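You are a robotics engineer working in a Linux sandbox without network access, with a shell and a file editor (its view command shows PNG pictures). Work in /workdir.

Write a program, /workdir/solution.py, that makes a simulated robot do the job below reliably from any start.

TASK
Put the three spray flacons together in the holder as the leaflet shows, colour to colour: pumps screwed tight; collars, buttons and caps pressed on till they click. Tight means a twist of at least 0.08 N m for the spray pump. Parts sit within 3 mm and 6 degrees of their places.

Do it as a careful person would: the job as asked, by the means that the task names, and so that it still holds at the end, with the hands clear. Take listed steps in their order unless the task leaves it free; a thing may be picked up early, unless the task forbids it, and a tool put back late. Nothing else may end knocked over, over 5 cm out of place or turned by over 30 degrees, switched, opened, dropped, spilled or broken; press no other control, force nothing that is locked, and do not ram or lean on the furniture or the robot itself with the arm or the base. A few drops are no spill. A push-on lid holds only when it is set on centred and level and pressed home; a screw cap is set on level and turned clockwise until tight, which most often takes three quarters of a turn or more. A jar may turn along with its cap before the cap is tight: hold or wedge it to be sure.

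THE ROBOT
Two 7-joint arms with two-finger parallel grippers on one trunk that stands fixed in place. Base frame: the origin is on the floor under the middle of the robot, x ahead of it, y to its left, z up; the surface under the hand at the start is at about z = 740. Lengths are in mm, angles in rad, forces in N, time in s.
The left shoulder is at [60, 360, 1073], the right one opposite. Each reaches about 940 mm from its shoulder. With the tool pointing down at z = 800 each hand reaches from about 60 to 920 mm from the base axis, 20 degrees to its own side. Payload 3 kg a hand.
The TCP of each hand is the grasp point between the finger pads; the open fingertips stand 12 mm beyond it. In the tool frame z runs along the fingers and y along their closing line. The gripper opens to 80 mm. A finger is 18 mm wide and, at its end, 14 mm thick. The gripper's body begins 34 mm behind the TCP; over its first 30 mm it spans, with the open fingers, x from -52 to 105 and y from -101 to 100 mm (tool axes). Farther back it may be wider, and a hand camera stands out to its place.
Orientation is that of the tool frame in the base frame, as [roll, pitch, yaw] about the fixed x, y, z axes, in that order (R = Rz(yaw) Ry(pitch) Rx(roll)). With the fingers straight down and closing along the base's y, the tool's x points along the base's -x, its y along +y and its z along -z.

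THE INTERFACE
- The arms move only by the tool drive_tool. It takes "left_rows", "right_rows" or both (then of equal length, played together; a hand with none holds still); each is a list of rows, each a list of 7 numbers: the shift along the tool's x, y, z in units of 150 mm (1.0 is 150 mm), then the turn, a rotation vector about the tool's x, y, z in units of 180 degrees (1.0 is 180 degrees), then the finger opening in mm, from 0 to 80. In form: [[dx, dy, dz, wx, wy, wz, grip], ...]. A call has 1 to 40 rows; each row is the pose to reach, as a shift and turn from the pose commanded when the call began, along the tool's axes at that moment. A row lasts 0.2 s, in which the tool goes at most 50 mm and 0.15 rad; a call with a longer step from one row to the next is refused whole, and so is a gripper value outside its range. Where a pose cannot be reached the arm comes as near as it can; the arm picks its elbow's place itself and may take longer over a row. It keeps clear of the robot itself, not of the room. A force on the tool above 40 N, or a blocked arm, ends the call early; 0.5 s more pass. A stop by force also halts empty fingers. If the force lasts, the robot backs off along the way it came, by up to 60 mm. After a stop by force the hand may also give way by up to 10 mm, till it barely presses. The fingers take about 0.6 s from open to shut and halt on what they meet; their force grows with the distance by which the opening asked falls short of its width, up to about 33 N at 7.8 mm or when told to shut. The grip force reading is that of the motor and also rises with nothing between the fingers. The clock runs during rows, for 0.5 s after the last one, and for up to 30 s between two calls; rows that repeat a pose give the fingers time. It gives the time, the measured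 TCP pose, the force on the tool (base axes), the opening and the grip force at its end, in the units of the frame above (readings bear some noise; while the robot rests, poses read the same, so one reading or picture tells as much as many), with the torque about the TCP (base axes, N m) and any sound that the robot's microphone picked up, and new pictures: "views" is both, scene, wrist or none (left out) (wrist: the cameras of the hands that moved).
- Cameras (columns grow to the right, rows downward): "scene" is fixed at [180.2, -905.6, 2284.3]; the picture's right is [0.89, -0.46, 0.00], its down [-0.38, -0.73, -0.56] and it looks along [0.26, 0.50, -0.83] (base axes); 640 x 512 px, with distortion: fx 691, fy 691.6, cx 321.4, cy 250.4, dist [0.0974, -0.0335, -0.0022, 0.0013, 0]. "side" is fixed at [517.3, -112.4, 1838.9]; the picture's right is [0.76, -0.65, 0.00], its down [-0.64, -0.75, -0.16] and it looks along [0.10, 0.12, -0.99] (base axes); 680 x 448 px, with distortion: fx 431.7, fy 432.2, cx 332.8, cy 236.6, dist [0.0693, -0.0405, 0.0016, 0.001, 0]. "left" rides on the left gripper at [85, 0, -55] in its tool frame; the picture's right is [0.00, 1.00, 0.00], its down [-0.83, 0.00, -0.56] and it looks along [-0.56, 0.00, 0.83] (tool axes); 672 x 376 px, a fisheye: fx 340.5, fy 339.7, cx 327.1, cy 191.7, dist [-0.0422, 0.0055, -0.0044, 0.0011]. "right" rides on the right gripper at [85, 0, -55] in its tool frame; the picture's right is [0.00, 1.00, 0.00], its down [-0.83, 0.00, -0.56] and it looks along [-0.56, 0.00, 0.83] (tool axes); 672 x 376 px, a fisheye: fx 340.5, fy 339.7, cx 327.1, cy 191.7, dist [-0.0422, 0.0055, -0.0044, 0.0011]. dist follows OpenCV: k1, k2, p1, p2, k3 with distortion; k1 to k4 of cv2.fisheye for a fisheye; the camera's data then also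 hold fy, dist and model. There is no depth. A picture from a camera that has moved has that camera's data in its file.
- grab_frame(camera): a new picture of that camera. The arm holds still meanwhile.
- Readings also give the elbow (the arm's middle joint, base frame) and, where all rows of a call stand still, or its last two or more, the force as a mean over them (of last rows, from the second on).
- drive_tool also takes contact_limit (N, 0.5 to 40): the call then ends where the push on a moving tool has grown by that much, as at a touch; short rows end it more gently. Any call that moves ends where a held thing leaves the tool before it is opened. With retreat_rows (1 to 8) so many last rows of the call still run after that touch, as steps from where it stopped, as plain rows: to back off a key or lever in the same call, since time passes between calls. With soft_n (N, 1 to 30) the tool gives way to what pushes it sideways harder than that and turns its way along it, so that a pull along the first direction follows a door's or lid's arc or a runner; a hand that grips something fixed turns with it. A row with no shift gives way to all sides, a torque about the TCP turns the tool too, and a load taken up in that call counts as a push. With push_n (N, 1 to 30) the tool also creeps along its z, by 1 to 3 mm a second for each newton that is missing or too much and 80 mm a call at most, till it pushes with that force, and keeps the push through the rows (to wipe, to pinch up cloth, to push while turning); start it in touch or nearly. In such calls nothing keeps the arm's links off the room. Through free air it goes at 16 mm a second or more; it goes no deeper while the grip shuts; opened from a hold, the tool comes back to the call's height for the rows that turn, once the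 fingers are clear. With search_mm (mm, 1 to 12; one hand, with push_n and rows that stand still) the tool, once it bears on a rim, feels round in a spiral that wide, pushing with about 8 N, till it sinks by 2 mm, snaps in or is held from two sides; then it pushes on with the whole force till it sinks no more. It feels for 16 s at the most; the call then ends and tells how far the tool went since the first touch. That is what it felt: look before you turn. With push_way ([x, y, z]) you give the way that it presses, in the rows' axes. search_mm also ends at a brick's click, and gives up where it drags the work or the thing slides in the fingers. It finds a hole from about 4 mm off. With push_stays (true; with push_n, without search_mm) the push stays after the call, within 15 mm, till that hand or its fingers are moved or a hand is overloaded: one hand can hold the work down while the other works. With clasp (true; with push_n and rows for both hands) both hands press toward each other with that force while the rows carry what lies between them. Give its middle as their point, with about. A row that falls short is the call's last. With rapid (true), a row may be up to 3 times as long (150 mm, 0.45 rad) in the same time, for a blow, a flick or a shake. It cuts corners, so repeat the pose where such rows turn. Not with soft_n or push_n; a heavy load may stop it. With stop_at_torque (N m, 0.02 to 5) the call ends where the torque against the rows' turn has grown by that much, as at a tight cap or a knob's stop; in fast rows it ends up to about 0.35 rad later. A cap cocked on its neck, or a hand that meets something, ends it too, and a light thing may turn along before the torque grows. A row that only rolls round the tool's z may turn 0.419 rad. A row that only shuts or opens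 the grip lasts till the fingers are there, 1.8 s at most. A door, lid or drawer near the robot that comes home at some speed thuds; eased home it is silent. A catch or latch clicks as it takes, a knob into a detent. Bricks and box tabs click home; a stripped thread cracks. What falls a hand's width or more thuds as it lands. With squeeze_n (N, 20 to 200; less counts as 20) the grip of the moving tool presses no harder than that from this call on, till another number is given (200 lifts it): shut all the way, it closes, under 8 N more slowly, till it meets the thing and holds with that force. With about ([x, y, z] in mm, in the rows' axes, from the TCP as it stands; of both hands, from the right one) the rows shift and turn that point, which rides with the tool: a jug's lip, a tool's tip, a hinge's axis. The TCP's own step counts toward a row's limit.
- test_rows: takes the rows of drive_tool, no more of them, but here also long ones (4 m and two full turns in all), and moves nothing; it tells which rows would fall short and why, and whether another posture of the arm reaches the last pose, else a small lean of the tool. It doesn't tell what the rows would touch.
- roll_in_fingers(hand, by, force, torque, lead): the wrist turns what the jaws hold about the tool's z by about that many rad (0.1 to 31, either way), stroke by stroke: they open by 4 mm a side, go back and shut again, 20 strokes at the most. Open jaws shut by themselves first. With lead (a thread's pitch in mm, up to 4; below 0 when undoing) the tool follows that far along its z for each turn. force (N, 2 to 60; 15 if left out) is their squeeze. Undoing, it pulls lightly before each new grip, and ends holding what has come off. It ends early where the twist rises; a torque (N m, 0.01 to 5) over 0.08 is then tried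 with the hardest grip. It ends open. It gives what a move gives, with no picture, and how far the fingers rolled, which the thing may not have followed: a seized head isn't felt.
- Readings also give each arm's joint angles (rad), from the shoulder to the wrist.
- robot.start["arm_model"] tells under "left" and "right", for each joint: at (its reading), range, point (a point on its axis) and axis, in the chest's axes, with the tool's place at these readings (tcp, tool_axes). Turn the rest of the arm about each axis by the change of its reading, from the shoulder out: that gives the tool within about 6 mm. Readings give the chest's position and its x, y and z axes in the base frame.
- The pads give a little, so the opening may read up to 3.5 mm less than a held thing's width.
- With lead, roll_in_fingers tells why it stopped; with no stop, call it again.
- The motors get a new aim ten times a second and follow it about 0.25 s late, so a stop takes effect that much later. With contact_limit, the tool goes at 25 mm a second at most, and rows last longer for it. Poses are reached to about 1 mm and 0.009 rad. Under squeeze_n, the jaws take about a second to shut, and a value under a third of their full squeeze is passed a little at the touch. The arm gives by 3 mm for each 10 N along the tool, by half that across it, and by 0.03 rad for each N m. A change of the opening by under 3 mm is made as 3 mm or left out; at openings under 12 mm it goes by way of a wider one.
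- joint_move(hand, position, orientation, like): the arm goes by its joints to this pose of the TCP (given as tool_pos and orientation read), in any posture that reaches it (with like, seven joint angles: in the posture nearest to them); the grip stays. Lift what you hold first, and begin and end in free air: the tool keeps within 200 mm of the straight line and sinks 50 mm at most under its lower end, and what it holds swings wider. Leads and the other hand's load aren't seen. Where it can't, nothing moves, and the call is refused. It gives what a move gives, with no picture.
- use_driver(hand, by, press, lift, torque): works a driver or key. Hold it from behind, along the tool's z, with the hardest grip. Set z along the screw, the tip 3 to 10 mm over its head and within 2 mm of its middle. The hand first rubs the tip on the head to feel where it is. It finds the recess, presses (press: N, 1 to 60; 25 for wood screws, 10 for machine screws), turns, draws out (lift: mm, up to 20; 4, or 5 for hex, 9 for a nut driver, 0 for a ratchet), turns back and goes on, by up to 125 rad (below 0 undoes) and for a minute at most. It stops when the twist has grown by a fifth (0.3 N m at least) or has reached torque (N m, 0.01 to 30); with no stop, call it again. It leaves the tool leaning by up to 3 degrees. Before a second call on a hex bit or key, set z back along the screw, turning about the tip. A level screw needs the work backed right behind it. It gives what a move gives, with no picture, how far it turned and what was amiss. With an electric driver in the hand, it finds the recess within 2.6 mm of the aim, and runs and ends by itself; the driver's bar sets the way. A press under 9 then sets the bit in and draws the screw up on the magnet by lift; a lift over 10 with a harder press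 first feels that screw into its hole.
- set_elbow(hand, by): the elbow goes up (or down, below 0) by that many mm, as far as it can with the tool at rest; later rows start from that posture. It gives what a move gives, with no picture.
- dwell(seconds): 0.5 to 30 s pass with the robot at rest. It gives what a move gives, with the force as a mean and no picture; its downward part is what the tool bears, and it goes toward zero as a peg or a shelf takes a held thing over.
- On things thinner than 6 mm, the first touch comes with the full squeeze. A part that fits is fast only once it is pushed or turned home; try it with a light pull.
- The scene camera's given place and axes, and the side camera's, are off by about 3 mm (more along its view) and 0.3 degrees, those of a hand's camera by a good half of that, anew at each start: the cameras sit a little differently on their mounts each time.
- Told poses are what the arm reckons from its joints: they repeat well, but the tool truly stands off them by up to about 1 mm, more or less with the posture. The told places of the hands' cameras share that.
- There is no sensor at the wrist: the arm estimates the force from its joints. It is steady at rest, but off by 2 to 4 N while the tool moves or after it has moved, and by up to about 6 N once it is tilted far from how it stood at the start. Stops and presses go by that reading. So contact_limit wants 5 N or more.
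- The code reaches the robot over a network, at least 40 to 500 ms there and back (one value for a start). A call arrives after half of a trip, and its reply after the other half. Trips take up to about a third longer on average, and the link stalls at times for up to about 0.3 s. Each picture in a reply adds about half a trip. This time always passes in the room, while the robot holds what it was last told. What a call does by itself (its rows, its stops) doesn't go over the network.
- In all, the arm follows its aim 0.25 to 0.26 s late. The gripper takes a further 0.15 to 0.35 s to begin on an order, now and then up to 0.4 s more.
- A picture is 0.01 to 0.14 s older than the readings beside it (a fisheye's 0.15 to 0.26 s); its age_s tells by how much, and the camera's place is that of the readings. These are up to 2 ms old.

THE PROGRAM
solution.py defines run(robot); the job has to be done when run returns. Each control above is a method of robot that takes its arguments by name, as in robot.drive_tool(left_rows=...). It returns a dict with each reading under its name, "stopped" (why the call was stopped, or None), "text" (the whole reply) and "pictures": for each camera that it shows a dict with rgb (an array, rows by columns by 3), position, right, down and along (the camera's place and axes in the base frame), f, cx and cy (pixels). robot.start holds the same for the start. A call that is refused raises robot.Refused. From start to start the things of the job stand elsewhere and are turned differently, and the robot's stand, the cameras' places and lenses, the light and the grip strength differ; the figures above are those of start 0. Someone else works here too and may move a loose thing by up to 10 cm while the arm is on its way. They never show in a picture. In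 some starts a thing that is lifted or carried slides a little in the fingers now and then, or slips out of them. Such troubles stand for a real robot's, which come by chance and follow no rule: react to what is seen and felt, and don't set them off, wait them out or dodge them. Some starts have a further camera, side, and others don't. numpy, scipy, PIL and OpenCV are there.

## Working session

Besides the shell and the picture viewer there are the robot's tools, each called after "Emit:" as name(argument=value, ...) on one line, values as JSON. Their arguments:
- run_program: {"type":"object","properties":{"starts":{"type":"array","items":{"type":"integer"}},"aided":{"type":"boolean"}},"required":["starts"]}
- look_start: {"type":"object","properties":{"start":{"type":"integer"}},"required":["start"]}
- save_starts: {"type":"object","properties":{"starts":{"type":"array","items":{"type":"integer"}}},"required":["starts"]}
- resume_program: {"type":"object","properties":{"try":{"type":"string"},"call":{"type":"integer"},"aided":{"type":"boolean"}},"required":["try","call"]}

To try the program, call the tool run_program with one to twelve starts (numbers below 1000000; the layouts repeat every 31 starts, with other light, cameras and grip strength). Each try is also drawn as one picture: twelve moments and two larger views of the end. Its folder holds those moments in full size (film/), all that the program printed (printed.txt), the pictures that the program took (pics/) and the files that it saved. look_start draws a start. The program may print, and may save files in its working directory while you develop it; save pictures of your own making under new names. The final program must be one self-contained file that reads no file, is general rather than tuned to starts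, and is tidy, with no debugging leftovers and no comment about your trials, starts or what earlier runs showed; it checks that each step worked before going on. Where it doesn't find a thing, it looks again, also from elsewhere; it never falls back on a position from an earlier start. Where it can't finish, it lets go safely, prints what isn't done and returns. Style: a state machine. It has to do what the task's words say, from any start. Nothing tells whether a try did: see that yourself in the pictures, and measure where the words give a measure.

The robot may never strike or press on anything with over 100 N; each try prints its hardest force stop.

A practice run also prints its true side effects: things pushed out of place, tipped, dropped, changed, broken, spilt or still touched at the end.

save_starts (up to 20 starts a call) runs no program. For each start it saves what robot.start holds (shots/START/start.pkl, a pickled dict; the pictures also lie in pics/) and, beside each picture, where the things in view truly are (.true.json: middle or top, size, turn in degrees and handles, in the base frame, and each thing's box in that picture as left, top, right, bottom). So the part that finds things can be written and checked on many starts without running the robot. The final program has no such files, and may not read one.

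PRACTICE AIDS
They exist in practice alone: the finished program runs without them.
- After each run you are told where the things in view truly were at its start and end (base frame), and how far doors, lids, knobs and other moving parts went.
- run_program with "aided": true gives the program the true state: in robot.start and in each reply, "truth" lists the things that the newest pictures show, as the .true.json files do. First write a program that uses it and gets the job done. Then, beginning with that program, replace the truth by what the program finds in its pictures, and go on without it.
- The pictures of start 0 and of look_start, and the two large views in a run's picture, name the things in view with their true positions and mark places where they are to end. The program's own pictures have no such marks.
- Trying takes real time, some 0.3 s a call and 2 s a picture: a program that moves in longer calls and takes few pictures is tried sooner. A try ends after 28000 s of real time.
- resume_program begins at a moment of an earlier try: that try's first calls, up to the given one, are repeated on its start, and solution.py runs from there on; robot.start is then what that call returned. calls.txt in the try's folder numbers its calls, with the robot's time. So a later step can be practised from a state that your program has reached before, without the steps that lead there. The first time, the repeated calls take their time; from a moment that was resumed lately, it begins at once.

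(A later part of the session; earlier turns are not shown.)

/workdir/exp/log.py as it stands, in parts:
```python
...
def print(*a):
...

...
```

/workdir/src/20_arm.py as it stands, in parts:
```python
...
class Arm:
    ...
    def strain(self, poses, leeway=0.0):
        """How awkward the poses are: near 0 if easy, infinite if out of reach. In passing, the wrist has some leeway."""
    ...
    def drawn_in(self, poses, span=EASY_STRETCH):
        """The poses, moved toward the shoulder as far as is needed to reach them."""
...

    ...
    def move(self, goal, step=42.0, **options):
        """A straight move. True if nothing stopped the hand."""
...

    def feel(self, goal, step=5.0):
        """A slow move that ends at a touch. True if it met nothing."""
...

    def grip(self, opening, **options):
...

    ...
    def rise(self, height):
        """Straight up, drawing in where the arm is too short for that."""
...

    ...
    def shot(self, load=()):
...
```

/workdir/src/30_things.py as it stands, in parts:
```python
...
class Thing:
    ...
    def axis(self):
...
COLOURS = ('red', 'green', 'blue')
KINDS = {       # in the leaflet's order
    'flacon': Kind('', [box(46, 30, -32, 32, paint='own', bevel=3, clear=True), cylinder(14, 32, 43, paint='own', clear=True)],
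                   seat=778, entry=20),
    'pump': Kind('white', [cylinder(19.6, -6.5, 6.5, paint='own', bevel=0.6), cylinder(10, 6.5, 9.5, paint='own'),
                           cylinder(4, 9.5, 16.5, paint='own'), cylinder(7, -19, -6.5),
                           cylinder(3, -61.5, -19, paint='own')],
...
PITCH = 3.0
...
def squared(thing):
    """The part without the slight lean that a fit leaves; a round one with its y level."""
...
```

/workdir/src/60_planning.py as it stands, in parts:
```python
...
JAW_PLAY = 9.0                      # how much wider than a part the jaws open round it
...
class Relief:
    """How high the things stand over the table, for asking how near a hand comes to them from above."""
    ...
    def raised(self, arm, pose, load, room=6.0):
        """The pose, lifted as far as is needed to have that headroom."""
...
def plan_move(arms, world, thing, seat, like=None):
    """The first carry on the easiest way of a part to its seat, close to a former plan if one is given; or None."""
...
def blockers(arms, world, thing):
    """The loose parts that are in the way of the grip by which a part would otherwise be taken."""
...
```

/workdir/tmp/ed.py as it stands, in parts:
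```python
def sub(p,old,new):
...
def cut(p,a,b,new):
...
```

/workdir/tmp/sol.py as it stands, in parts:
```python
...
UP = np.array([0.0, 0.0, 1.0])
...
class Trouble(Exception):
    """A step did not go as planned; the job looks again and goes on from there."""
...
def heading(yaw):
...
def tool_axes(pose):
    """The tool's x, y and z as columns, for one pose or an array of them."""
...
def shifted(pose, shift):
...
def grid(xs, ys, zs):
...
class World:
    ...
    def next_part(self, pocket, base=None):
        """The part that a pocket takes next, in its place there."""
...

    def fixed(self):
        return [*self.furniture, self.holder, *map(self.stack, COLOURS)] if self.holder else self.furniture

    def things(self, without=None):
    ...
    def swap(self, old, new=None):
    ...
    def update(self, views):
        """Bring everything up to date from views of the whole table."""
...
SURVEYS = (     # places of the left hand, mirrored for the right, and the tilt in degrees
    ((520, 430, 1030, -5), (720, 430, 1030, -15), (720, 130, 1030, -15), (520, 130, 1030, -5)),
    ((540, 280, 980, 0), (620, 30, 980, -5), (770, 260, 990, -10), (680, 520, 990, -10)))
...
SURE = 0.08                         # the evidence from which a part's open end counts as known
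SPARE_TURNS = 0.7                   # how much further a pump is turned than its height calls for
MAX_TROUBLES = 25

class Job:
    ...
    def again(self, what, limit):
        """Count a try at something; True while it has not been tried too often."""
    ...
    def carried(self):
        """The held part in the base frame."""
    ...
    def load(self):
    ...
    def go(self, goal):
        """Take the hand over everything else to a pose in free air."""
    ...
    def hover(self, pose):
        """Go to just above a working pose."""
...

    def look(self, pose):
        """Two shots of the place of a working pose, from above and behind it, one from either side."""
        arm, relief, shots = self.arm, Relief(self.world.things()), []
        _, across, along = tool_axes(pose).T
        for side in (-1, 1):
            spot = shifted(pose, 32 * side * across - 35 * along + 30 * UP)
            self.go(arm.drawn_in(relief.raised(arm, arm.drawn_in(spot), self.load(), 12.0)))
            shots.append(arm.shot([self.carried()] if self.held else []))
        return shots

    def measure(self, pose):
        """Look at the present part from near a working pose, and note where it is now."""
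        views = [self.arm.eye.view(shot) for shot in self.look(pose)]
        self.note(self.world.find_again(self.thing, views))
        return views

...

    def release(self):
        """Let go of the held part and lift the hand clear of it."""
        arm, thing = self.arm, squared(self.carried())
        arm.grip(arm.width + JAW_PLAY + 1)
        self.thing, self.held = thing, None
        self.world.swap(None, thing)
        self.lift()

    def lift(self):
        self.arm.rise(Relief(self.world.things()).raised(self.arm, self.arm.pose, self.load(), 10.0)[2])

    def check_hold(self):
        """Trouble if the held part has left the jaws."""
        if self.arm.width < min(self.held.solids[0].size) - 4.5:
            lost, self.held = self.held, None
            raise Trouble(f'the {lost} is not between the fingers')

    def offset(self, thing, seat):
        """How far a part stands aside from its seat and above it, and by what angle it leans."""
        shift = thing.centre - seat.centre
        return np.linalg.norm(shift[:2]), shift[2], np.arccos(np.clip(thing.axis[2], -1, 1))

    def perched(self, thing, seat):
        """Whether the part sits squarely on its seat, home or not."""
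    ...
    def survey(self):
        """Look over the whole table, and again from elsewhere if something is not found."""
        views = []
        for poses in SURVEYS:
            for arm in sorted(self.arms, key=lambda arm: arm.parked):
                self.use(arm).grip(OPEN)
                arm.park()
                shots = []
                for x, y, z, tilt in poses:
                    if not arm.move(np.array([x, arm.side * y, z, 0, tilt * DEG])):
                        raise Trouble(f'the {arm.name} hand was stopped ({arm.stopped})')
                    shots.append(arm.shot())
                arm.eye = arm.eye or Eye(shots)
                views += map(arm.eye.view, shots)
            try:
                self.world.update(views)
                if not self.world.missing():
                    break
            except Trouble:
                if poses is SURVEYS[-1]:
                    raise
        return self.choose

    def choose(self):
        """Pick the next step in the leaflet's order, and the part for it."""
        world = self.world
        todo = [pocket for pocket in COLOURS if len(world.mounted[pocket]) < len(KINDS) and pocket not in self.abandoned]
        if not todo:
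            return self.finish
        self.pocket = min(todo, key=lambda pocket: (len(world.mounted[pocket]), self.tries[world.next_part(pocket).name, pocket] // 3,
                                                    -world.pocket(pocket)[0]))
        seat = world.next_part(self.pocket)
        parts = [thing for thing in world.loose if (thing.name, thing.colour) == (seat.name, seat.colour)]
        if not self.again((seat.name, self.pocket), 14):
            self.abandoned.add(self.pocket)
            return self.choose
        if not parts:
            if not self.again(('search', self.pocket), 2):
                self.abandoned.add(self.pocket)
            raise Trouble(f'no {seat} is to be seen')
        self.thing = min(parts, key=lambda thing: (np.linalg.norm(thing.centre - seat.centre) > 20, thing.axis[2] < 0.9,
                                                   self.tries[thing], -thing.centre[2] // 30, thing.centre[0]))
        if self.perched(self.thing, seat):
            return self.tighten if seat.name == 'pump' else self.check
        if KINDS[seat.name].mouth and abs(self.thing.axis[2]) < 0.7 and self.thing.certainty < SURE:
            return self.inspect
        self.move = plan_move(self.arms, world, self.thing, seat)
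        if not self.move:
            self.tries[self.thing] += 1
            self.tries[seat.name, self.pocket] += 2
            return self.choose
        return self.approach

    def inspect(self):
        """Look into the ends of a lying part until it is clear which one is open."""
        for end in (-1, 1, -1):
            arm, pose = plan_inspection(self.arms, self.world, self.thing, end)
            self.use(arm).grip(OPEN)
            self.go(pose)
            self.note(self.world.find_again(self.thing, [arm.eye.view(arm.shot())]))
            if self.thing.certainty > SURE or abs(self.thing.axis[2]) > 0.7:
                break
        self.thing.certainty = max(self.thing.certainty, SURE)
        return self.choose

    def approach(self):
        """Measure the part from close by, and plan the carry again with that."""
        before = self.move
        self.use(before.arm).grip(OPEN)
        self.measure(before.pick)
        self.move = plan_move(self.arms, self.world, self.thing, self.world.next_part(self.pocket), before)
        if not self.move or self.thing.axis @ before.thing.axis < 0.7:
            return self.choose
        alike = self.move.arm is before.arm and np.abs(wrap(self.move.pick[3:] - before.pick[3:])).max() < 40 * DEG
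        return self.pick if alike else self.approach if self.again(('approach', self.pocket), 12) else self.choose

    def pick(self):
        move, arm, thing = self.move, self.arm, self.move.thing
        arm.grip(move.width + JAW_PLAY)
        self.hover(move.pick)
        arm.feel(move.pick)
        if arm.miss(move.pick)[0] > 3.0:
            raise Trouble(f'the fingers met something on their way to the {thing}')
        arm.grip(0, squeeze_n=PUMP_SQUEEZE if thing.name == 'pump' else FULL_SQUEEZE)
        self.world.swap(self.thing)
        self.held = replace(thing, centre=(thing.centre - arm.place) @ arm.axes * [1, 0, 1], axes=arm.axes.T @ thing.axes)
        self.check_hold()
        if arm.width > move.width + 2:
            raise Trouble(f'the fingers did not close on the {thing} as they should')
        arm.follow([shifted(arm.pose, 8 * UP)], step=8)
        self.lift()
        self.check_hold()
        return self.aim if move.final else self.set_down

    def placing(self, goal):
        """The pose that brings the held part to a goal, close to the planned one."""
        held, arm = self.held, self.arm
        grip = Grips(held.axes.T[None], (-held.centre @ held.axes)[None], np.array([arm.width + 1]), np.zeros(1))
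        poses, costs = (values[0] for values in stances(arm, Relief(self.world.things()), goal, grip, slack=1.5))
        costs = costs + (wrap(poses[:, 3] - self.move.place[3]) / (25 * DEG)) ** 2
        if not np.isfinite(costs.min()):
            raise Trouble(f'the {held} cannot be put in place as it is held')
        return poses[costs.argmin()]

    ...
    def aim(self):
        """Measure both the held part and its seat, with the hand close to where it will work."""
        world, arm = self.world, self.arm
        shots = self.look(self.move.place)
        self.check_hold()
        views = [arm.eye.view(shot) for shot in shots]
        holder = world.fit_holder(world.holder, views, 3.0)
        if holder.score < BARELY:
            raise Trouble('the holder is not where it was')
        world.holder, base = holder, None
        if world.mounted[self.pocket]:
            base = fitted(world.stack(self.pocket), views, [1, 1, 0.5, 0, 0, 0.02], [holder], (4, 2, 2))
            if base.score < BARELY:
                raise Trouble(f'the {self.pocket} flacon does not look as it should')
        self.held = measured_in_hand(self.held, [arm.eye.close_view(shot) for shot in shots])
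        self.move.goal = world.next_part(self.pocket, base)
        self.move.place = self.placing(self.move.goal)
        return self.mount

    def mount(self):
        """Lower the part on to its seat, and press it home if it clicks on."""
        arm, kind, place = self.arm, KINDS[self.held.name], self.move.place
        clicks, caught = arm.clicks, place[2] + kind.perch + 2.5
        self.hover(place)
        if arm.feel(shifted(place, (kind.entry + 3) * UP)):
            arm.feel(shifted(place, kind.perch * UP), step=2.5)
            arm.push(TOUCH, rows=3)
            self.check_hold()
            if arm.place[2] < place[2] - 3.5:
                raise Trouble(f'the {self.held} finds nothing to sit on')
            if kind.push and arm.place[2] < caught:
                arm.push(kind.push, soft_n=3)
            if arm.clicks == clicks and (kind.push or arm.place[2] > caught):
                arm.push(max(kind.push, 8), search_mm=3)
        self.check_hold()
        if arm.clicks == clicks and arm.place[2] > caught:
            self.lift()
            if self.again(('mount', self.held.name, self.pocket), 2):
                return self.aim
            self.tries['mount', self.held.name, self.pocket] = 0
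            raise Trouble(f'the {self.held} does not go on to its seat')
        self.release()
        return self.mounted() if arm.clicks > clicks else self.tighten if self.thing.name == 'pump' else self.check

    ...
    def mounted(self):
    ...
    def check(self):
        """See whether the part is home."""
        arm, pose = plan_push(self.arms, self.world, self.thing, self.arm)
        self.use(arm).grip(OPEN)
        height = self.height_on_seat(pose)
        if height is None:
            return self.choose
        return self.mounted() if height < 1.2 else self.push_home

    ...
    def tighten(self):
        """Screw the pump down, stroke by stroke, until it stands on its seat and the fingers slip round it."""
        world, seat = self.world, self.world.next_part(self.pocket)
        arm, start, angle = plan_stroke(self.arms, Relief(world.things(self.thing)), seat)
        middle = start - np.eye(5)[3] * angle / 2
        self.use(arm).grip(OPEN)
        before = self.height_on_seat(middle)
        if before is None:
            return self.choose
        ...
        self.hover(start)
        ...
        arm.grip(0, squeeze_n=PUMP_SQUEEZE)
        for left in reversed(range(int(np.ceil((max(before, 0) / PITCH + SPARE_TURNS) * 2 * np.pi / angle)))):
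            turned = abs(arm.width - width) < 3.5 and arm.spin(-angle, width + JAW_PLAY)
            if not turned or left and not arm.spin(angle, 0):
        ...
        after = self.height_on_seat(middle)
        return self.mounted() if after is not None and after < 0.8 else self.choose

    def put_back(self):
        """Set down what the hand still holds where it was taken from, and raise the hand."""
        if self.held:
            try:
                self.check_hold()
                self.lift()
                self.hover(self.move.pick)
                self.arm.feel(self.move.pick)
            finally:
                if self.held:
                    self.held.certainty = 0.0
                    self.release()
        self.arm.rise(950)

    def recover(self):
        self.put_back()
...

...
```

```bash
cd /workdir && cat build.py; cd tmp; for f in ed.py lg.py plansim.py q7.py q6.py q8.py ev.py q2.py q3.py; do echo "### $f"; cat $f; done; ls ../runs
```

```text
import glob,sys
parts=[open(f).read().strip('\n') for f in sorted(glob.glob('/workdir/src/*.py'))+sys.argv[1:]]
open('/workdir/solution.py','w').write('\n\n\n'.join(parts)+'\n')
if len(sys.argv)==1: open('/workdir/tmp/sol.py','w').write('\n\n\n'.join(parts)+'\n')
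### ed.py
def sub(p,old,new):
    p='/workdir/src/'+p; s=open(p).read(); assert s.count(old)==1,(p,old,s.count(old)); open(p,'w').write(s.replace(old,new))
def cut(p,a,b,new):
    p='/workdir/src/'+p; s=open(p).read(); i=s.index(a); j=s.index(b,i); open(p,'w').write(s[:i]+new+s[j:])
H,G,A,T,V,S,W,P,J='00_head.py 10_geometry.py 20_arm.py 30_things.py 40_vision.py 50_survey.py 55_world.py 60_planning.py 70_job.py'.split()
### lg.py
import pickle,gzip,glob,sys,cv2,numpy as np
sys.path.insert(0,'/workdir/tmp')
from sol import *
from data import crop,draw
from mont import mont
np.set_printoptions(precision=2,suppress=True,linewidth=200)
class Run:
    def __init__(s,r):
        s.dir=glob.glob(f'/workdir/runs/{r}*')[0]; L=pickle.load(gzip.open(s.dir+'/log.pkl.gz')); s.states=L['states']; s.shots={x['call']:x for x in pickle.loads(L['shots'])}
        s.files=dict(zip(sorted(s.shots),sorted([f for f in glob.glob(s.dir+'/pics/*.png') if '/000_' not in f],key=lambda f:int(f.split('/')[-1].split('_')[0]))))
        s.eyes={a.name:a.eye for a in s.job(10**6).arms}
    def job(s,call,name=None):
        c,n,b=[x for x in s.states if x[0]<=call and name in(None,x[1])][-1]
        j=Job.__new__(Job); j.__dict__.update(pickle.loads(b)); j.state=n; j.call=c; return j
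    def shot(s,c):
        x=s.shots[c]
        if 'rgb' not in x['shot'].picture: x['shot'].picture['rgb']=cv2.imread(s.files[c])[:,:,::-1].copy()
        return x['shot']
    def view(s,c): return s.eyes[s.shots[c]['hand']].view(s.shot(c))
    def close(s,c): return s.eyes[s.shots[c]['hand']].close_view(s.shot(c))
    def calls(s,a,b): return [c for c in s.shots if a<=c<=b]
def gaps_on(im,v,t,P,half,S,others=(),reach=3):
    o=v.pixels(np.array(P,float)).round().astype(int)-half
    f=outline_gaps(t,v,Screens([*others,*v.screens]),reach)
    for row in f:
        u=(v.pixels(row[:3])-o)*S+(S-1)/2; w=row[7]; cv2.circle(im,tuple(u.round().astype(int)),2,(0,int(255*w),int(255*(1-w))),-1)
    return im
def show(items,out='/workdir/tmp/o.png',cols=4,half=50,S=3):
    ims=[gaps_on(crop(v,t.centre,half,S),v,t,t.centre,half,S,o) for v,t,*o2 in items for o in [o2[0] if o2 else ()]]
    while len(ims)%cols: ims.append(np.zeros_like(ims[0]))
    cv2.imwrite(out,np.vstack([np.hstack(ims[i:i+cols]) for i in range(0,len(ims),cols)]))
### plansim.py
import sys,pickle,json,glob,time
sys.path.insert(0,'/workdir/tmp')
from sol import *
np.set_printoptions(precision=0,suppress=True,linewidth=200)
class R: pass
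def arms_for(s):
    r=R(); r.start=pickle.load(open(f'/workdir/shots/{s}/start.pkl','rb')); return [Arm(r,'left'),Arm(r,'right')]
def world_for(s,rng):
    th={}
    for f in glob.glob(f'/workdir/shots/{s}/pics/*.true.json'):
        for t in json.load(open(f))['things']: th[(t['name'],tuple(t['centre']))]=t
    w=World(); T=list(th.values()); P=np.array([t['centre'] for t in T if 'pump' in t['name']]); yaw=[t['yaw'] for t in T if 'pump' in t['name']][0]*DEG
    c=P.mean(0); a=wrap(yaw+np.pi/2,np.pi); tc=c-75*heading(a)
    on=np.array([t['centre'] for t in T if t['name'].split()[-1] in('cap','collar','button') and t['foot_top_z'][0]>744]); off=np.array([t['centre'] for t in T if t['name'].split()[-1] in('cap','collar','button') and t['foot_top_z'][0]<744]).reshape(-1,3)
    G=grid(np.arange(660,800,3),np.arange(-420,-120,3),[0]); dd=lambda X:(np.abs(X[None,:,:2]-G[:,None,:2])-[140,130]).max(-1)
    m=np.minimum((-dd(on)).min(1,initial=99),dd(off).min(1,initial=99)); g=G[(np.minimum(m,16)-np.hypot(G[:,0]-tc[0]+20,G[:,1]-tc[1]+600)/100).argmax()]
    w.furniture=[standing('leaflet','',LEAFLET,tc[0]+210,tc[1]-330,0.1),standing('tray','',TRAY,*tc[:2],a),standing('tray','',TRAY,*g[:2],0.),standing('rack','',RACK,*c[:2],yaw)]
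    w.table=(MAP_X[:,None]>tc[0]-215)&(np.abs(MAP_Y-tc[1]+300)<630)&~covered(w.furniture[:1])
    for t in T:
        n=t['name'].split()[-1]; c=np.array(t['centre'],float); ax=turn(t['yaw']*DEG*UP)
        if n=='holder': w.holder=standing('holder','',HOLDER,*c[:2],t['yaw']*DEG); continue
        if t['tilt']: ax=turn(rng.uniform(0,7)*UP)@turn([0,np.pi/2,0])
        w.loose.append(resting(n,t['name'].split()[0] if n!='pump' else 'white',c[0],c[1],ax,806 if n=='pump' else w.support(*c[:2]) if w.holder else 746 if t['foot_top_z'][0]>744 else 740))
    return w
def at(arm,p):
    arm.place,arm.axes=p[:3].copy(),tool_axes(p); arm.joints=np.zeros(7); arm.joints[6]=arm.side*arm.posture(p)[3]
def sim(w,arms,verbose=True):
    out=[]
    for name in KINDS:
        for pocket in sorted(COLOURS,key=lambda p:-w.pocket(p)[0]):
            seat=w.next_part(pocket); parts=sorted([t for t in w.loose if (t.name,t.colour)==(seat.name,seat.colour)],key=lambda t:(t.axis[2]<.9,t.centre[0])); thing=parts[0]
            if abs(thing.axis[2])<.7: plan_inspection(arms,w,thing,-1)
            for k in range(5):
                t0=time.time(); m=plan_move(arms,w,thing,seat)
                if not m: out.append(f'!!{name}'); print('FAIL',name,pocket,thing.centre,thing.axis*10); w.swap(thing); break
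                f=lambda p:'%s %4d %3d'%(p[:3],np.degrees(wrap(p[3])),np.degrees(p[4]))
                if verbose: print('%-13s %-5s %s -> %s w%.0f cost %.1f %s %.1fs'%(thing,m.arm.name,f(m.pick),f(m.place),m.width,m.cost,'' if m.final else 'BENCH',time.time()-t0))
                w.swap(thing); rel=Relief(w.things()); ax=tool_axes(m.pick); load=((thing.corners()-m.pick[:3])@ax)[::4]; m.arm.width=m.width
                at(m.arm,rel.raised(m.arm,m.pick,load,10))
                try: rel.route(m.arm,rel.raised(m.arm,m.place,load),load)
                except Trouble as e: print('ROUTE',name,e)
                out.append('%s%s%.0f'%(name[:2] if k==0 else '>',m.arm.name[0].upper(),m.cost))
                if m.final: break
                thing=m.goal; w.swap(None,thing)
            if name=='pump':
                a,st,ang=plan_stroke(arms,Relief(w.things()),seat); out.append('(%s%d,%d)'%(a.name[0],np.degrees(ang),np.degrees(st[4])))
            w.mounted[pocket].append(name)
    return out
if __name__=='__main__':
    if sys.argv[1]=='w':
        for k in sys.argv[2:]: sim(pickle.load(open(f'/workdir/tmp/w{k}.pkl','rb')),arms_for([6,9,25,3][int(k)]))
    else:
        for s in map(int,sys.argv[1:]):
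            t=time.time(); print(s,*sim(world_for(s,np.random.default_rng(s)),arms_for(s),len(sys.argv)==2),'%.0fs'%(time.time()-t),flush=True)
### q7.py
from lg import *
import sol
cases=[]
for run,call,name,near,pocket in (('020_start12',10**5,'cap',(949,-340),'green'),('020_start21',10**5,'collar',(910,-159),'blue'),('020_start21',10**5,'collar',(699,-188),'blue'),('020_start28',10**5,'button',(915,-138),'green'),('020_start28',10**5,'button',(531,-237),'green'),('020_start14',10**5,'collar',(723,-107),'blue')):
    r=Run(run); j=r.job(call); w=j.world
    t=min([t for t in w.loose if t.name==name],key=lambda t:np.linalg.norm(t.centre[:2]-near))
    cases.append((j.arms,w,t,w.next_part(pocket)))
pickle.dump(cases,open('cases.pkl','wb'))
def picks(arms,things,t):
    g=grips_for(t.name); p,pc=best_stances(arms,Relief(things),t,g); tot=pc+g.costs; k=np.unravel_index(tot.argmin(),tot.shape)
    return '%s %.1f %s %s'%(np.isfinite(pc).sum(1),tot.min(),np.degrees(p[k][3:]).round(),g.places[k[1]])
for arms,w,t,seat in cases:
    s=w.settled(t); m=plan_move(arms,w,t,seat)
    print(t,t.centre,t.axis,'plan',m and (m.cost,m.final))
    print('   all',picks(arms,w.things(t),s)); print('   only far things',picks(arms,[w.furniture[-1]],s)); 
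    print('   no trays',picks(arms,w.things(t)[:1]+w.things(t)[3:],s)); print('   no leaflet',picks(arms,w.things(t)[1:],s)); print('   no loose',picks(arms,w.fixed(),s))
### q6.py
from lg import *
ims=[]
for run,call,name,near in (('020_start12',10**5,'cap',(949,-340)),('020_start21',10**5,'collar',(910,-159)),('020_start21',10**5,'collar',(699,-188)),('020_start28',10**5,'button',(915,-138)),('020_start28',10**5,'button',(531,-237)),('020_start14',10**5,'collar',(723,-107))):
    r=Run(run); j=r.job(call); w=j.world
    t=min([t for t in w.loose if t.name==name],key=lambda t:np.linalg.norm(t.centre[:2]-near))
    print(run,t,t.centre,t.axis,t.certainty,[(f.name,f.centre[:2].round(),np.degrees(bearing(f.axes[:,0])).round()) for f in w.furniture+[w.holder]])
    cs=[c for c in r.shots if r.shots[c]['state']=='survey'][-8:]
    v=nearest([r.view(c) for c in cs],t.centre)[0]
    im=crop(v,t.centre,100,3,[t]); M=np.array([[3,0,0],[0,3,0]],float); o=v.pixels(t.centre).round()-100; M[:,2]=-o*3+1
    draw(im,v,[replace(f,solids=f.solids[:1]) for f in w.furniture],M,True,(255,0,255)); ims.append(im)
cv2.imwrite('o.png',np.vstack([np.hstack(ims[:3]),np.hstack(ims[3:])]))
### q8.py
from lg import *
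r=Run('020_start22'); cs=sorted(r.shots)[:8]; views=[r.view(c) for c in cs]
o=Overhead(views); grey=o.map('grey',TABLE+6,blank=0.5)
green = cv2.morphologyEx(np.uint8(grey < 0.3), cv2.MORPH_OPEN, np.ones((5, 5), np.uint8))
rim = cv2.convexHull(max(cv2.findContours(green, cv2.RETR_EXTERNAL, cv2.CHAIN_APPROX_SIMPLE)[0], key=cv2.contourArea))
table = cv2.fillConvexPoly(np.zeros_like(green), rim, 1) > 0
top=np.hstack([np.uint8(255*grey),np.uint8(255*grey*table*.7+70*table)])
pics=np.hstack([np.clip(v.rgb[:,:,::-1],0,255).astype(np.uint8) for v in (views[1],views[2])])[:,:top.shape[1]]
pics2=np.hstack([np.clip(v.rgb[:,:,::-1],0,255).astype(np.uint8) for v in (views[5],views[6])])[:,:top.shape[1]]
cv2.imwrite('o.png',np.vstack([cv2.cvtColor(top,cv2.COLOR_GRAY2BGR),pics,pics2])); print([e.gains for e in r.eyes.values()])
### ev.py
# close-up measurements against truth: python ev.py [-v] run...
import sys
from lg import *
from collections import defaultdict
V='-v' in sys.argv; runs=[a for a in sys.argv[1:] if a!='-v']
def fresh(j):
    w=j.world
    for t in [*w.loose,j.thing,j.held]:
        if t is not None: t.solids=KINDS[t.name].solids
    return j
def err(t,truth):
    c=[x for x in truth if x['name'].split()[-1]==t.name]
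    m=t.placed(np.array([0,0,{'flacon':5.5,'pump':-22.5}.get(t.name,0)]))
    return min((m-x['centre'] for x in c),key=np.linalg.norm)
S=defaultdict(list)
for name in runs:
    r=Run(name)
    for (c,st,_),(c2,st2,_) in zip(r.states,r.states[1:]):
        cs=r.calls(c+1,c2)
        if st not in('approach','aim','check') or len(cs)<2: continue
        j=fresh(r.job(c,st)); views=[r.view(k) for k in cs]; truth=r.shots[cs[-1]]['truth']; w=j.world
        if st!='aim':
            t=w.find_again(j.thing,views)
            if t is None: print(name,c,'lost',j.thing); continue
            S[st,t.name,abs(t.axis[2])>.7].append(np.r_[err(t,truth),t.score])
        else:
            holder=w.fit_holder(w.holder,views,3.0); w.holder=holder; e0=np.zeros(3); sc=holder.score
            if w.mounted[j.pocket]:
                base=fitted(w.stack(j.pocket),views,[1,1,0.5,0,0,0.02],[holder],(4,2,2)); sc=base.score
                e0=err(part('flacon','',base.centre+37.5*UP,base.axes),truth)
            else: e0=holder.centre+13*UP-[x for x in truth if 'holder' in x['name']][0]['centre']
            try: h=measured_in_hand(j.held,[r.close(k) for k in cs]); es=[]
            except Trouble as e: print(name,c,e,[r.shot(k).width for k in cs]); continue
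            for k in cs:
                s=r.shot(k); es.append(err(replace(h,centre=s.place+s.axes@h.centre,axes=s.axes@h.axes),r.shots[k]['truth']))
            p=tool_pose(s.place,s.axes); d=(np.mean(es,0)-e0)@turn(p[3]*UP)
            if np.linalg.norm(e0)<8: S['aim',h.name,True].append(np.r_[d,h.score,sc])
            if V or np.abs(d[:2]).max()>1.2: print(name,c,h,'tilt %.0f'%np.degrees(p[4]),'ahead/side/up',d,'shift',h.centre-j.held.centre,'sc %.2f base %.2f'%(h.score,sc))
for k,v in sorted(S.items()):
    v=np.array(v); print(k,len(v),'mean',v.mean(0),'sd',v[:,:3].std(0),'min sc',v[:,3:].min(0))
### q2.py
import sys
from lg import *
L=pickle.load(gzip.open(glob.glob(f'/workdir/runs/{sys.argv[1]}*')[0]+'/log.pkl.gz'))
a,b=map(int,sys.argv[2:4])
for c,st,h,row,opts,r,stop in L['calls']:
    if a<=c<=b:
        p=tool_pose(np.array(r['tool_pos']),Rotation.from_euler('xyz',r['orientation']).as_matrix())
        print(c,st,h[0],np.round(np.array(row)*[150,150,150,180,180,180,1],1).tolist(),opts,p[:3],np.degrees(p[3:]).round(),r['wrist_force'],'w',r['grip_width'],r['gripper_force'],stop or '')
### q3.py
import sys,os
from lg import *
r=Run('020_start14'); j=r.job(273); arm=j.arms[1]
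L=pickle.load(gzip.open(r.dir+'/log.pkl.gz'))
for c,st,h,row,opts,q,stop in L['calls']:
    if 262<=c<=277:
        p=tool_pose(np.array(q['tool_pos']),Rotation.from_euler('xyz',q['orientation']).as_matrix())
        w,b,s,ro=arm.posture(p)
        print(c,p[:3],q['joint angles'],q['elbow'],'span %.0f bend %.2f sway %.2f roll %.2f'%(np.linalg.norm(w-arm.shoulder),b,s,ro))
st=pickle.load(open('/workdir/shots/14/start.pkl','rb'))
print(st['arm_model']['right']['range'])
# every call that fell short, in all runs
for d in sorted(glob.glob('/workdir/runs/02[0-9]*')):
    if not os.path.exists(d+'/log.pkl.gz'): continue
    L=pickle.load(gzip.open(d+'/log.pkl.gz')); last={}
    prev=None
    for c,st,h,row,opts,q,stop in L['calls']:
        P=np.array(q['tool_pos']); A=Rotation.from_euler('xyz',q['orientation']).as_matrix()
        if prev and prev[0]==h and not stop and 'push_n' not in opts and st!='survey':
            want=prev[1]+prev[2]@np.array(row[:3])*150
            if 4<np.linalg.norm(want-P)<150: print(d[-11:],c,st,h,'short',want-P,P,np.degrees(tool_pose(P,A)[3:]),q['joint angles'])
        prev=(h,P,A)
003_start7
004_start0
005_start1
006_start1
007_start1
008_start1
009_start1
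010_start1
011_start1
012_start1
013_start1
014_start1
015_start25
015_start3
015_start6
015_start9
016_start6
017_start25
017_start3
017_start9
018_start0
019_start0
020_start12
020_start14
020_start21
020_start22
020_start28
020_start3
021_start12
```

View /workdir/start0/pics/000_side.png

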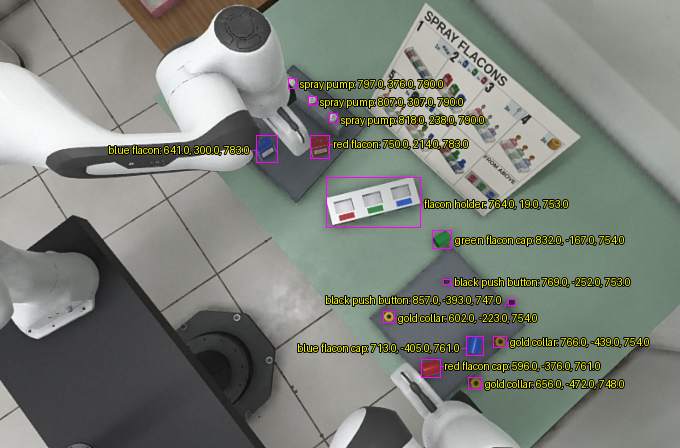

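```bash
cd /workdir/tmp && cat > e2.py <<'EOF'
from ed import *
sub(J,"""SPARE_TURNS = 0.7                   # how much further a pump is turned than its height calls for
""","""SPARE_TURNS = 1.0                   # how much further a pump is turned than its height calls for
AIM_SHIFTS = (0.0, -2.0, 2.0)       # along the line of sight, for one try after another at a seat
""")
cut(J,"    def look(self, pose):","    def measure(",'''    def look(self, pose):
        """Two shots of the place of a working pose, from above and behind it, one from either side."""
        arm, relief, shots = self.arm, Relief(self.world.things()), []
        _, across, along = tool_axes(pose).T
        for side in (-1, 1):
            spots = shifted(pose, 32 * side * across - 35 * along + 30 * UP) * grid([1], [1], (1, 0.85, 0.7, 0.5))[:, [0, 0, 0, 0, 2]]
            spots = arm.drawn_in(np.array([relief.raised(arm, spot, self.load(), 12.0) for spot in arm.drawn_in(spots)]))
            self.go(spots[np.isfinite(arm.strain(spots, leeway=0.05)).argmax()])
            shots.append(arm.shot([self.carried()] if self.held else []))
        return shots

''')
sub(J,"""            spots = shifted(pose, 32 * side * across - 35 * along + 30 * UP) * grid([1], [1], (1, 0.85, 0.7, 0.5))[:, [0, 0, 0, 0, 2]]
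""","""            spots = np.tile(shifted(pose, 32 * side * across - 35 * along + 30 * UP), (4, 1))
            spots[:, 4] *= 1, 0.85, 0.7, 0.5
""")
cut(J,"    def release(self):","    def lift(",'''    def release(self, thing):
        """Let go of the held part, which then lies as that thing does, and lift the hand clear of it."""
        self.arm.grip(self.arm.width + JAW_PLAY + 1)
        self.thing, self.held = thing, None
        self.world.swap(None, thing)
        self.lift()

''')
cut(J,"    def check_hold(self):","    def offset(",'''    def holding(self):
        return bool(self.held) and self.arm.width > self.move.width - 4.5

    def check_hold(self):
        if not self.holding():
            raise Trouble(f'the {self.held} is not between the fingers')

''')
sub(J,"""            except Trouble:
                if poses is SURVEYS[-1]:
                    raise
        return self.choose
""","""            except Trouble as trouble:
                print(f'Trouble: {trouble}.')
                if poses is SURVEYS[-1]:
                    return self.survey if self.again('survey', 2) else self.finish
        return self.choose
""")
cut(J,"    def choose(self):","    def inspect(",'''    def choose(self):
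        """Pick the next step in the leaflet's order and a part for it; or a part that is in the way of those."""
        world = self.world
        seats = {pocket: world.next_part(pocket) for pocket in world.due(self.abandoned)}
        if not seats:
            return self.finish
        pairs = [(pocket, thing) for pocket, seat in seats.items() for thing in world.loose if str(thing) == str(seat)]
        pairs.sort(key=lambda pair: (not self.perched(pair[1], seats[pair[0]]), -seats[pair[0]].centre[0],
                                     pair[1].axis[2] < 0.9, pair[1].centre[0]))
        for self.pocket, self.thing in pairs:
            if state := self.first_step(seats[self.pocket]):
                break
        else:
            state = self.make_room(pairs, seats)
        if self.again((seats[self.pocket].name, self.pocket), 14):
            return state
        self.abandoned.add(self.pocket)
        return self.choose

    def first_step(self, seat):
        """The state with which the present part sets out for its seat; None if no hand can take it there."""
        if self.perched(self.thing, seat):
            return self.tighten if seat.name == 'pump' else self.check
        if KINDS[seat.name].mouth and abs(self.thing.axis[2]) < 0.7 and self.thing.certainty < SURE:
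            return self.inspect
        self.move = plan_move(self.arms, self.world, self.thing, seat)
        return self.move and self.approach

    def make_room(self, pairs, seats):
        for self.pocket, wanted in pairs:
            for self.thing in blockers(self.arms, self.world, wanted):
                self.move = plan_move(self.arms, self.world, self.thing, None)
                if self.move:
                    return self.approach
        seat, *_ = seats.values()
        if not self.again(('search', seat.name), 2):
            self.abandoned.update(seats)
        raise Trouble(f'no {seat.name} that is due is to be seen where a hand can take it')

''')
sub(J,"self.thing, self.world.next_part(self.pocket), before)","self.thing, before.seat, before)")
sub(J,"return self.aim if move.final else self.set_down","return self.aim if move.goal is move.seat else self.set_down")
sub(J,"slack=1.5))","slack=1.0))")
sub(J,"""        self.check_hold()
        self.release()
        return self.choose
""","""        self.check_hold()
        self.release(replace(self.move.goal, certainty=self.held.certainty))
        return self.choose
""")
sub(J,"""        self.move.goal = world.next_part(self.pocket, base)
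        self.move.place = self.placing(self.move.goal)
        return self.mount
""","""        self.move.place = self.placing(world.next_part(self.pocket, base))
        return self.mount
""")
sub(J,"""        arm, kind, place = self.arm, KINDS[self.held.name], self.move.place
        clicks,""","""        arm, kind, misses = self.arm, KINDS[self.held.name], self.tries[self.held.name, self.pocket, 'miss']
        place = shifted(self.move.place, AIM_SHIFTS[misses % 3] * heading(self.move.place[3]))
        clicks,""")
sub(J,"""            if self.again(('mount', self.held.name, self.pocket), 2):
                return self.aim
            self.tries['mount', self.held.name, self.pocket] = 0
            raise Trouble(f'the {self.held} does not go on to its seat')
        self.release()
""","""            self.tries[self.held.name, self.pocket, 'miss'] += 1
            if misses % 3 < 2:
                return self.aim
            raise Trouble(f'the {self.held} does not go on to its seat')
        self.release(squared(self.carried()))
""")
sub(J,"return self.mounted() if height < 1.2 else self.push_home","return self.push_home if KINDS[self.thing.name].push and height > 1.2 else self.mounted()")
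sub(J,"""        for left in reversed(range(int(np.ceil((max(before, 0) / PITCH + SPARE_TURNS) * 2 * np.pi / angle)))):
""","""        turns = max(before, 0) / PITCH + SPARE_TURNS
        for left in reversed(range(int(np.ceil(turns * 2 * np.pi / angle)))):
""")
sub(J,"""        return self.mounted() if after is not None and after < 0.8 else self.choose
""","""        tight = after is not None and after < 1.2 and before - after < turns * PITCH - 1.2
        return self.mounted() if tight else self.choose
""")
cut(J,"    def put_back(self):","    def recover(",'''    def put_back(self):
        """Set down what the hand still holds where it was taken from, and raise the hand."""
        try:
            if self.holding():
                self.lift()
                self.hover(self.move.pick)
                self.arm.feel(self.move.pick)
        finally:
            if self.holding():
                self.release(replace(squared(self.carried()), certainty=0.0))
            self.held = None
        self.arm.rise(950)

''')
sub(W,'''    def fixed(self):''','''    def due(self, without):
        """The pockets that take a part at the earliest step of the leaflet that is not done."""
        counts = {pocket: len(self.mounted[pocket]) for pocket in COLOURS if pocket not in without}
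        return [pocket for pocket, count in counts.items() if count == min(counts.values()) < len(KINDS)]

    def fixed(self):''')
EOF
python e2.py && cd .. && sed -i "s/'' if m.final else 'BENCH'/'' if m.goal is m.seat else 'BENCH' if m.seat else 'ASIDE'/" exp/log.py tmp/plansim.py && sed -i "s/if m.final: break/if m.goal is m.seat: break/" tmp/plansim.py && sed -i "s/(m.cost,m.final)/(m.cost,m.goal is m.seat)/" tmp/q7.py && python build.py && cd tmp && time python q7.py
```

```text
green cap [ 950.17 -342.02  753.8 ] [-0.38  0.93 -0.01] plan None
   all [0 0] inf [0. 0.] [ -6.   0. -19.]
   only far things [0 0] inf [0. 0.] [ -6.   0. -19.]
   no trays [0 0] inf [0. 0.] [ -6.   0. -19.]
   no leaflet [0 0] inf [0. 0.] [ -6.   0. -19.]
   no loose [0 0] inf [0. 0.] [ -6.   0. -19.]
gold collar [ 910.26 -160.87  746.24] [0. 0. 1.] plan None
   all [0 0] inf [0. 0.] [-6.  0. -8.]
   only far things [ 0 66] 3.5 [18. 30.] [0.  0.  9.6]
   no trays [0 0] inf [0. 0.] [-6.  0. -8.]
   no leaflet [0 0] inf [0. 0.] [-6.  0. -8.]
   no loose [ 0 39] 3.6 [-177.  -30.] [0.  0.  9.6]
gold collar [ 700.08 -187.29  754.37] [-0. -0. -1.] plan (np.float64(13.608433753202712), False)
   all [ 60 130] 0.0 [10.  0.] [ 0.   0.  -6.4]
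   only far things [311 487] 0.0 [10.  0.] [ 0.   0.  -6.4]
   no trays [305 472] 0.0 [10.  0.] [ 0.   0.  -6.4]
   no leaflet [ 60 130] 0.0 [10.  0.] [ 0.   0.  -6.4]
   no loose [ 60 130] 0.0 [10.  0.] [ 0.   0.  -6.4]
black button [ 914.25 -139.34  746.73] [0. 0. 1.] plan (np.float64(5.683597178028913), True)
   all [ 0 11] 4.6 [-179.  -36.] [3.   0.   9.45]
   only far things [ 0 13] 4.6 [-179.  -36.] [3.   0.   9.45]
   no trays [ 0 13] 4.6 [-179.  -36.] [3.   0.   9.45]
   no leaflet [ 0 11] 4.6 [-179.  -36.] [3.   0.   9.45]
   no loose [ 0 11] 4.6 [-179.  -36.] [3.   0.   9.45]
black button [ 530.89 -237.76  746.43] [0.97 0.22 0.02] plan (np.float64(7.579377984693638), True)
   all [300 283] 1.6 [-167.   -1.] [ 6.4   0.   -1.35]
   only far things [1075  948] 1.6 [-167.   -1.] [ 6.4   0.   -1.35]
   no trays [1075  948] 1.6 [-167.   -1.] [ 6.4   0.   -1.35]
   no leaflet [300 283] 1.6 [-167.   -1.] [ 6.4   0.   -1.35]
   no loose [300 283] 1.6 [-167.   -1.] [ 6.4   0.   -1.35]
gold collar [ 724.55 -107.46  747.49] [-0. -0. -1.] plan (np.float64(14.957434465856739), False)
   all [ 0 31] 1.7 [-265.   24.] [ 0.  0. -8.]
   only far things [108 130] 0.0 [20.  0.] [ 0.   0.  -6.4]
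   no trays [ 0 40] 1.4 [-265.   30.] [ 0.  0. -8.]
   no leaflet [ 0 31] 1.7 [-265.   24.] [ 0.  0. -8.]
   no loose [ 0 31] 1.7 [-265.   24.] [ 0.  0. -8.]
real	0m23.835s
user	0m29.150s
sys	0m0.789s
```

```bash
cd /workdir/tmp && python - <<'EOF'
import json,glob,numpy as np
for s in range(31):
    th={}
    for f in glob.glob(f'/workdir/shots/{s}/pics/*.true.json'):
        for t in json.load(open(f))['things']: th[(t['name'],tuple(t['centre']))]=t
    far=[(t['name'],t['centre'],t['tilt'],t['yaw'],round(min(np.linalg.norm(np.array(t['centre'])-[60,y,1073]) for y in (360,-360)))) for t in th.values()]
    print(s,len(th),[f for f in sorted(far,key=lambda f:-f[-1]) if f[-1]>875 and 'holder' not in f[0]])
EOF
grep -n "green cap" ../runs/020_start12/log.txt | head -20; tail -30 ../runs/020_start12/log.txt
```

```text
0 16 []
1 16 [('black push button', [828.0, -42.0, 747.0], 0, 68.0, 893)]
2 16 []
3 16 [('gold collar', [908.0, -176.0, 748.0], 0, 154.0, 927)]
4 16 [('black push button', [903.0, -206.0, 747.0], 0, -89.0, 917)]
5 16 []
6 16 []
7 16 [('red flacon', [861.0, 100.0, 777.0], 0, 84.0, 893)]
8 16 [('black push button', [862.0, -209.0, 747.0], 0, -40.0, 879)]
9 16 [('blue flacon cap', [833.0, -27.0, 755.0], 90, 0.0, 900)]
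10 16 []
11 16 [('green flacon cap', [849.0, -68.0, 755.0], 90, 85.0, 899)]
12 16 [('green flacon cap', [949.0, -340.0, 755.0], 90, 22.0, 944), ('black push button', [873.0, -233.0, 753.0], 0, 119.0, 883)]
13 16 []
14 16 []
15 16 []
16 16 []
17 16 []
18 16 []
19 16 []
20 16 [('black push button', [903.0, -365.0, 747.0], 0, -71.0, 904), ('gold collar', [862.0, -207.0, 754.0], 0, 53.0, 877)]
21 16 [('gold collar', [910.0, -159.0, 748.0], 0, 96.0, 932), ('black push button', [861.0, -179.0, 753.0], 0, -79.0, 881)]
22 16 [('gold collar', [878.0, -169.0, 754.0], 0, -158.0, 899), ('gold collar', [883.0, -246.0, 754.0], 0, -145.0, 890)]
23 16 []
24 16 [('gold collar', [811.0, -34.0, 748.0], 0, 37.0, 881)]
25 16 [('gold collar', [857.0, -132.0, 748.0], 0, -145.0, 890)]
26 16 []
27 16 [('black push button', [857.0, -138.0, 747.0], 0, -78.0, 889)]
28 16 [('red flacon cap', [864.0, -52.0, 755.0], 90, 124.0, 918), ('black push button', [853.0, -177.0, 747.0], 0, -16.0, 877)]
29 16 [('red flacon cap', [861.0, -144.0, 755.0], 90, 65.0, 888)]
30 16 [('green flacon cap', [872.0, -218.0, 754.0], 90, 59.0, 884)]
16:[19 32]       green cap [ 948.5 -343.3  755. ] ax[-0.34  0.94 -0.01] sc0.77 ce0.01
362:[462 1055] INSPECT green green cap j3 0.3
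363:[466 1065]   seen green cap [ 950.2 -342.   753.8] ax[-0.38  0.93 -0.01] sc0.77 ce0.09 moved [ 1.6  1.3 -1.2]  ERR[ 1.2 -2.  -1.2] tilt90
388:[490 1121] FINISH green green cap j3 1.3
[462 1055] The red cap is home in the red pocket.
[462 1055] INSPECT green green cap j3 0.3
[466 1065]   seen green cap [ 950.2 -342.   753.8] ax[-0.38  0.93 -0.01] sc0.77 ce0.09 moved [ 1.6  1.3 -1.2]  ERR[ 1.2 -2.  -1.2] tilt90
[466 1065]   plan None
[466 1065] INSPECT blue blue cap j3 0.2
[468 1070]   seen blue cap [ 659.  -421.8  761.3] ax[-0.11 -0.99 -0.01] sc0.74 ce0.10 moved [3.4 1.5 0.8]  ERR[-0.   1.2  0.3] tilt90
[468 1070]   plan right (657.2 -436.9 764.2 | -97 -42) -> (693.5 -127.8 844.4 | 127 48) w30 cost 2.9  0.9s
[468 1070] APPROACH blue blue cap j3 0.2
[472 1078]   seen blue cap [ 659.4 -422.2  761.3] ax[-0.12 -0.99 -0.01] sc0.76 ce0.10 moved [ 0.5 -0.4 -0. ]  ERR[0.4 0.8 0.3] tilt90
[472 1078]   plan right (657.6 -437.3 764.1 | -97 -43) -> (693.5 -127.8 844.4 | 127 48) w30 cost 2.9  0.9s
[472 1078] PICK blue blue cap j3 0.7
[475 1086]     r 11 contac=7.0 -> [ 657.5 -437.7  763.9] F [-1.9 -0.6  0.9] Mz 0.02 w 39.5  
[476 1087]     r 1 squeez=200.0 -> [ 657.5 -437.6  764. ] F [-2.6 -0.6  0.9] Mz -0.02 w 28.7  
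[478 1090] AIM blue blue cap j3 0.7
[483 1103]   holder [717.5 -53.8 740.4] -113.3 sc0.49 moved [0.7 0.7 0.2]  ERR[1.5 0.2 0.4] tilt0
[483 1103]   in hand blue cap [ 9.   0.1 13.4] ax[-0.75 -0.   -0.67] sc0.75 ce0.10 shift [-0.5  0.1  0.9] turn [-0.1  0.4  0.1]
[483 1103]   placing (695.1 -128.2 844.9 | 127 48) goal [ 692.7 -125.1  829.2] base-pocket [ 0.2 -0.4]
[483 1103] MOUNT blue blue cap j3 1.4
[485 1109]     r 9 contac=7.0 -> [ 694.8 -127.9  864.2] F [-2.2 -0.5  2.1] Mz -0.03 w 28.7  
[486 1112]     r 11 contac=7.0 -> [ 695.1 -128.   848.5] F [-2.3 -0.8  2.6] Mz -0.07 w 28.7  
[487 1114]     r 3 push_n=7.0 -> [ 695.  -128.1  846.4] F [-3.2 -1.   2.1] Mz -0.09 w 28.7  
[488 1116]     r 10 push_n=24 soft_n=3 -> [ 694.8 -127.9  844.6] F [-4.1  0.1 23.8] Mz -0.07 w 28.7  HEARD snap
[490 1121] The blue cap is home in the blue pocket.
[490 1121]   plan None
[490 1121]   plan None
[490 1121]   plan None
[490 1121]   plan None
[490 1121] FINISH green green cap j3 1.3
[493 1132] Not done: cap (green pocket).
[493 1132] cpu 80 module <run_path>
```

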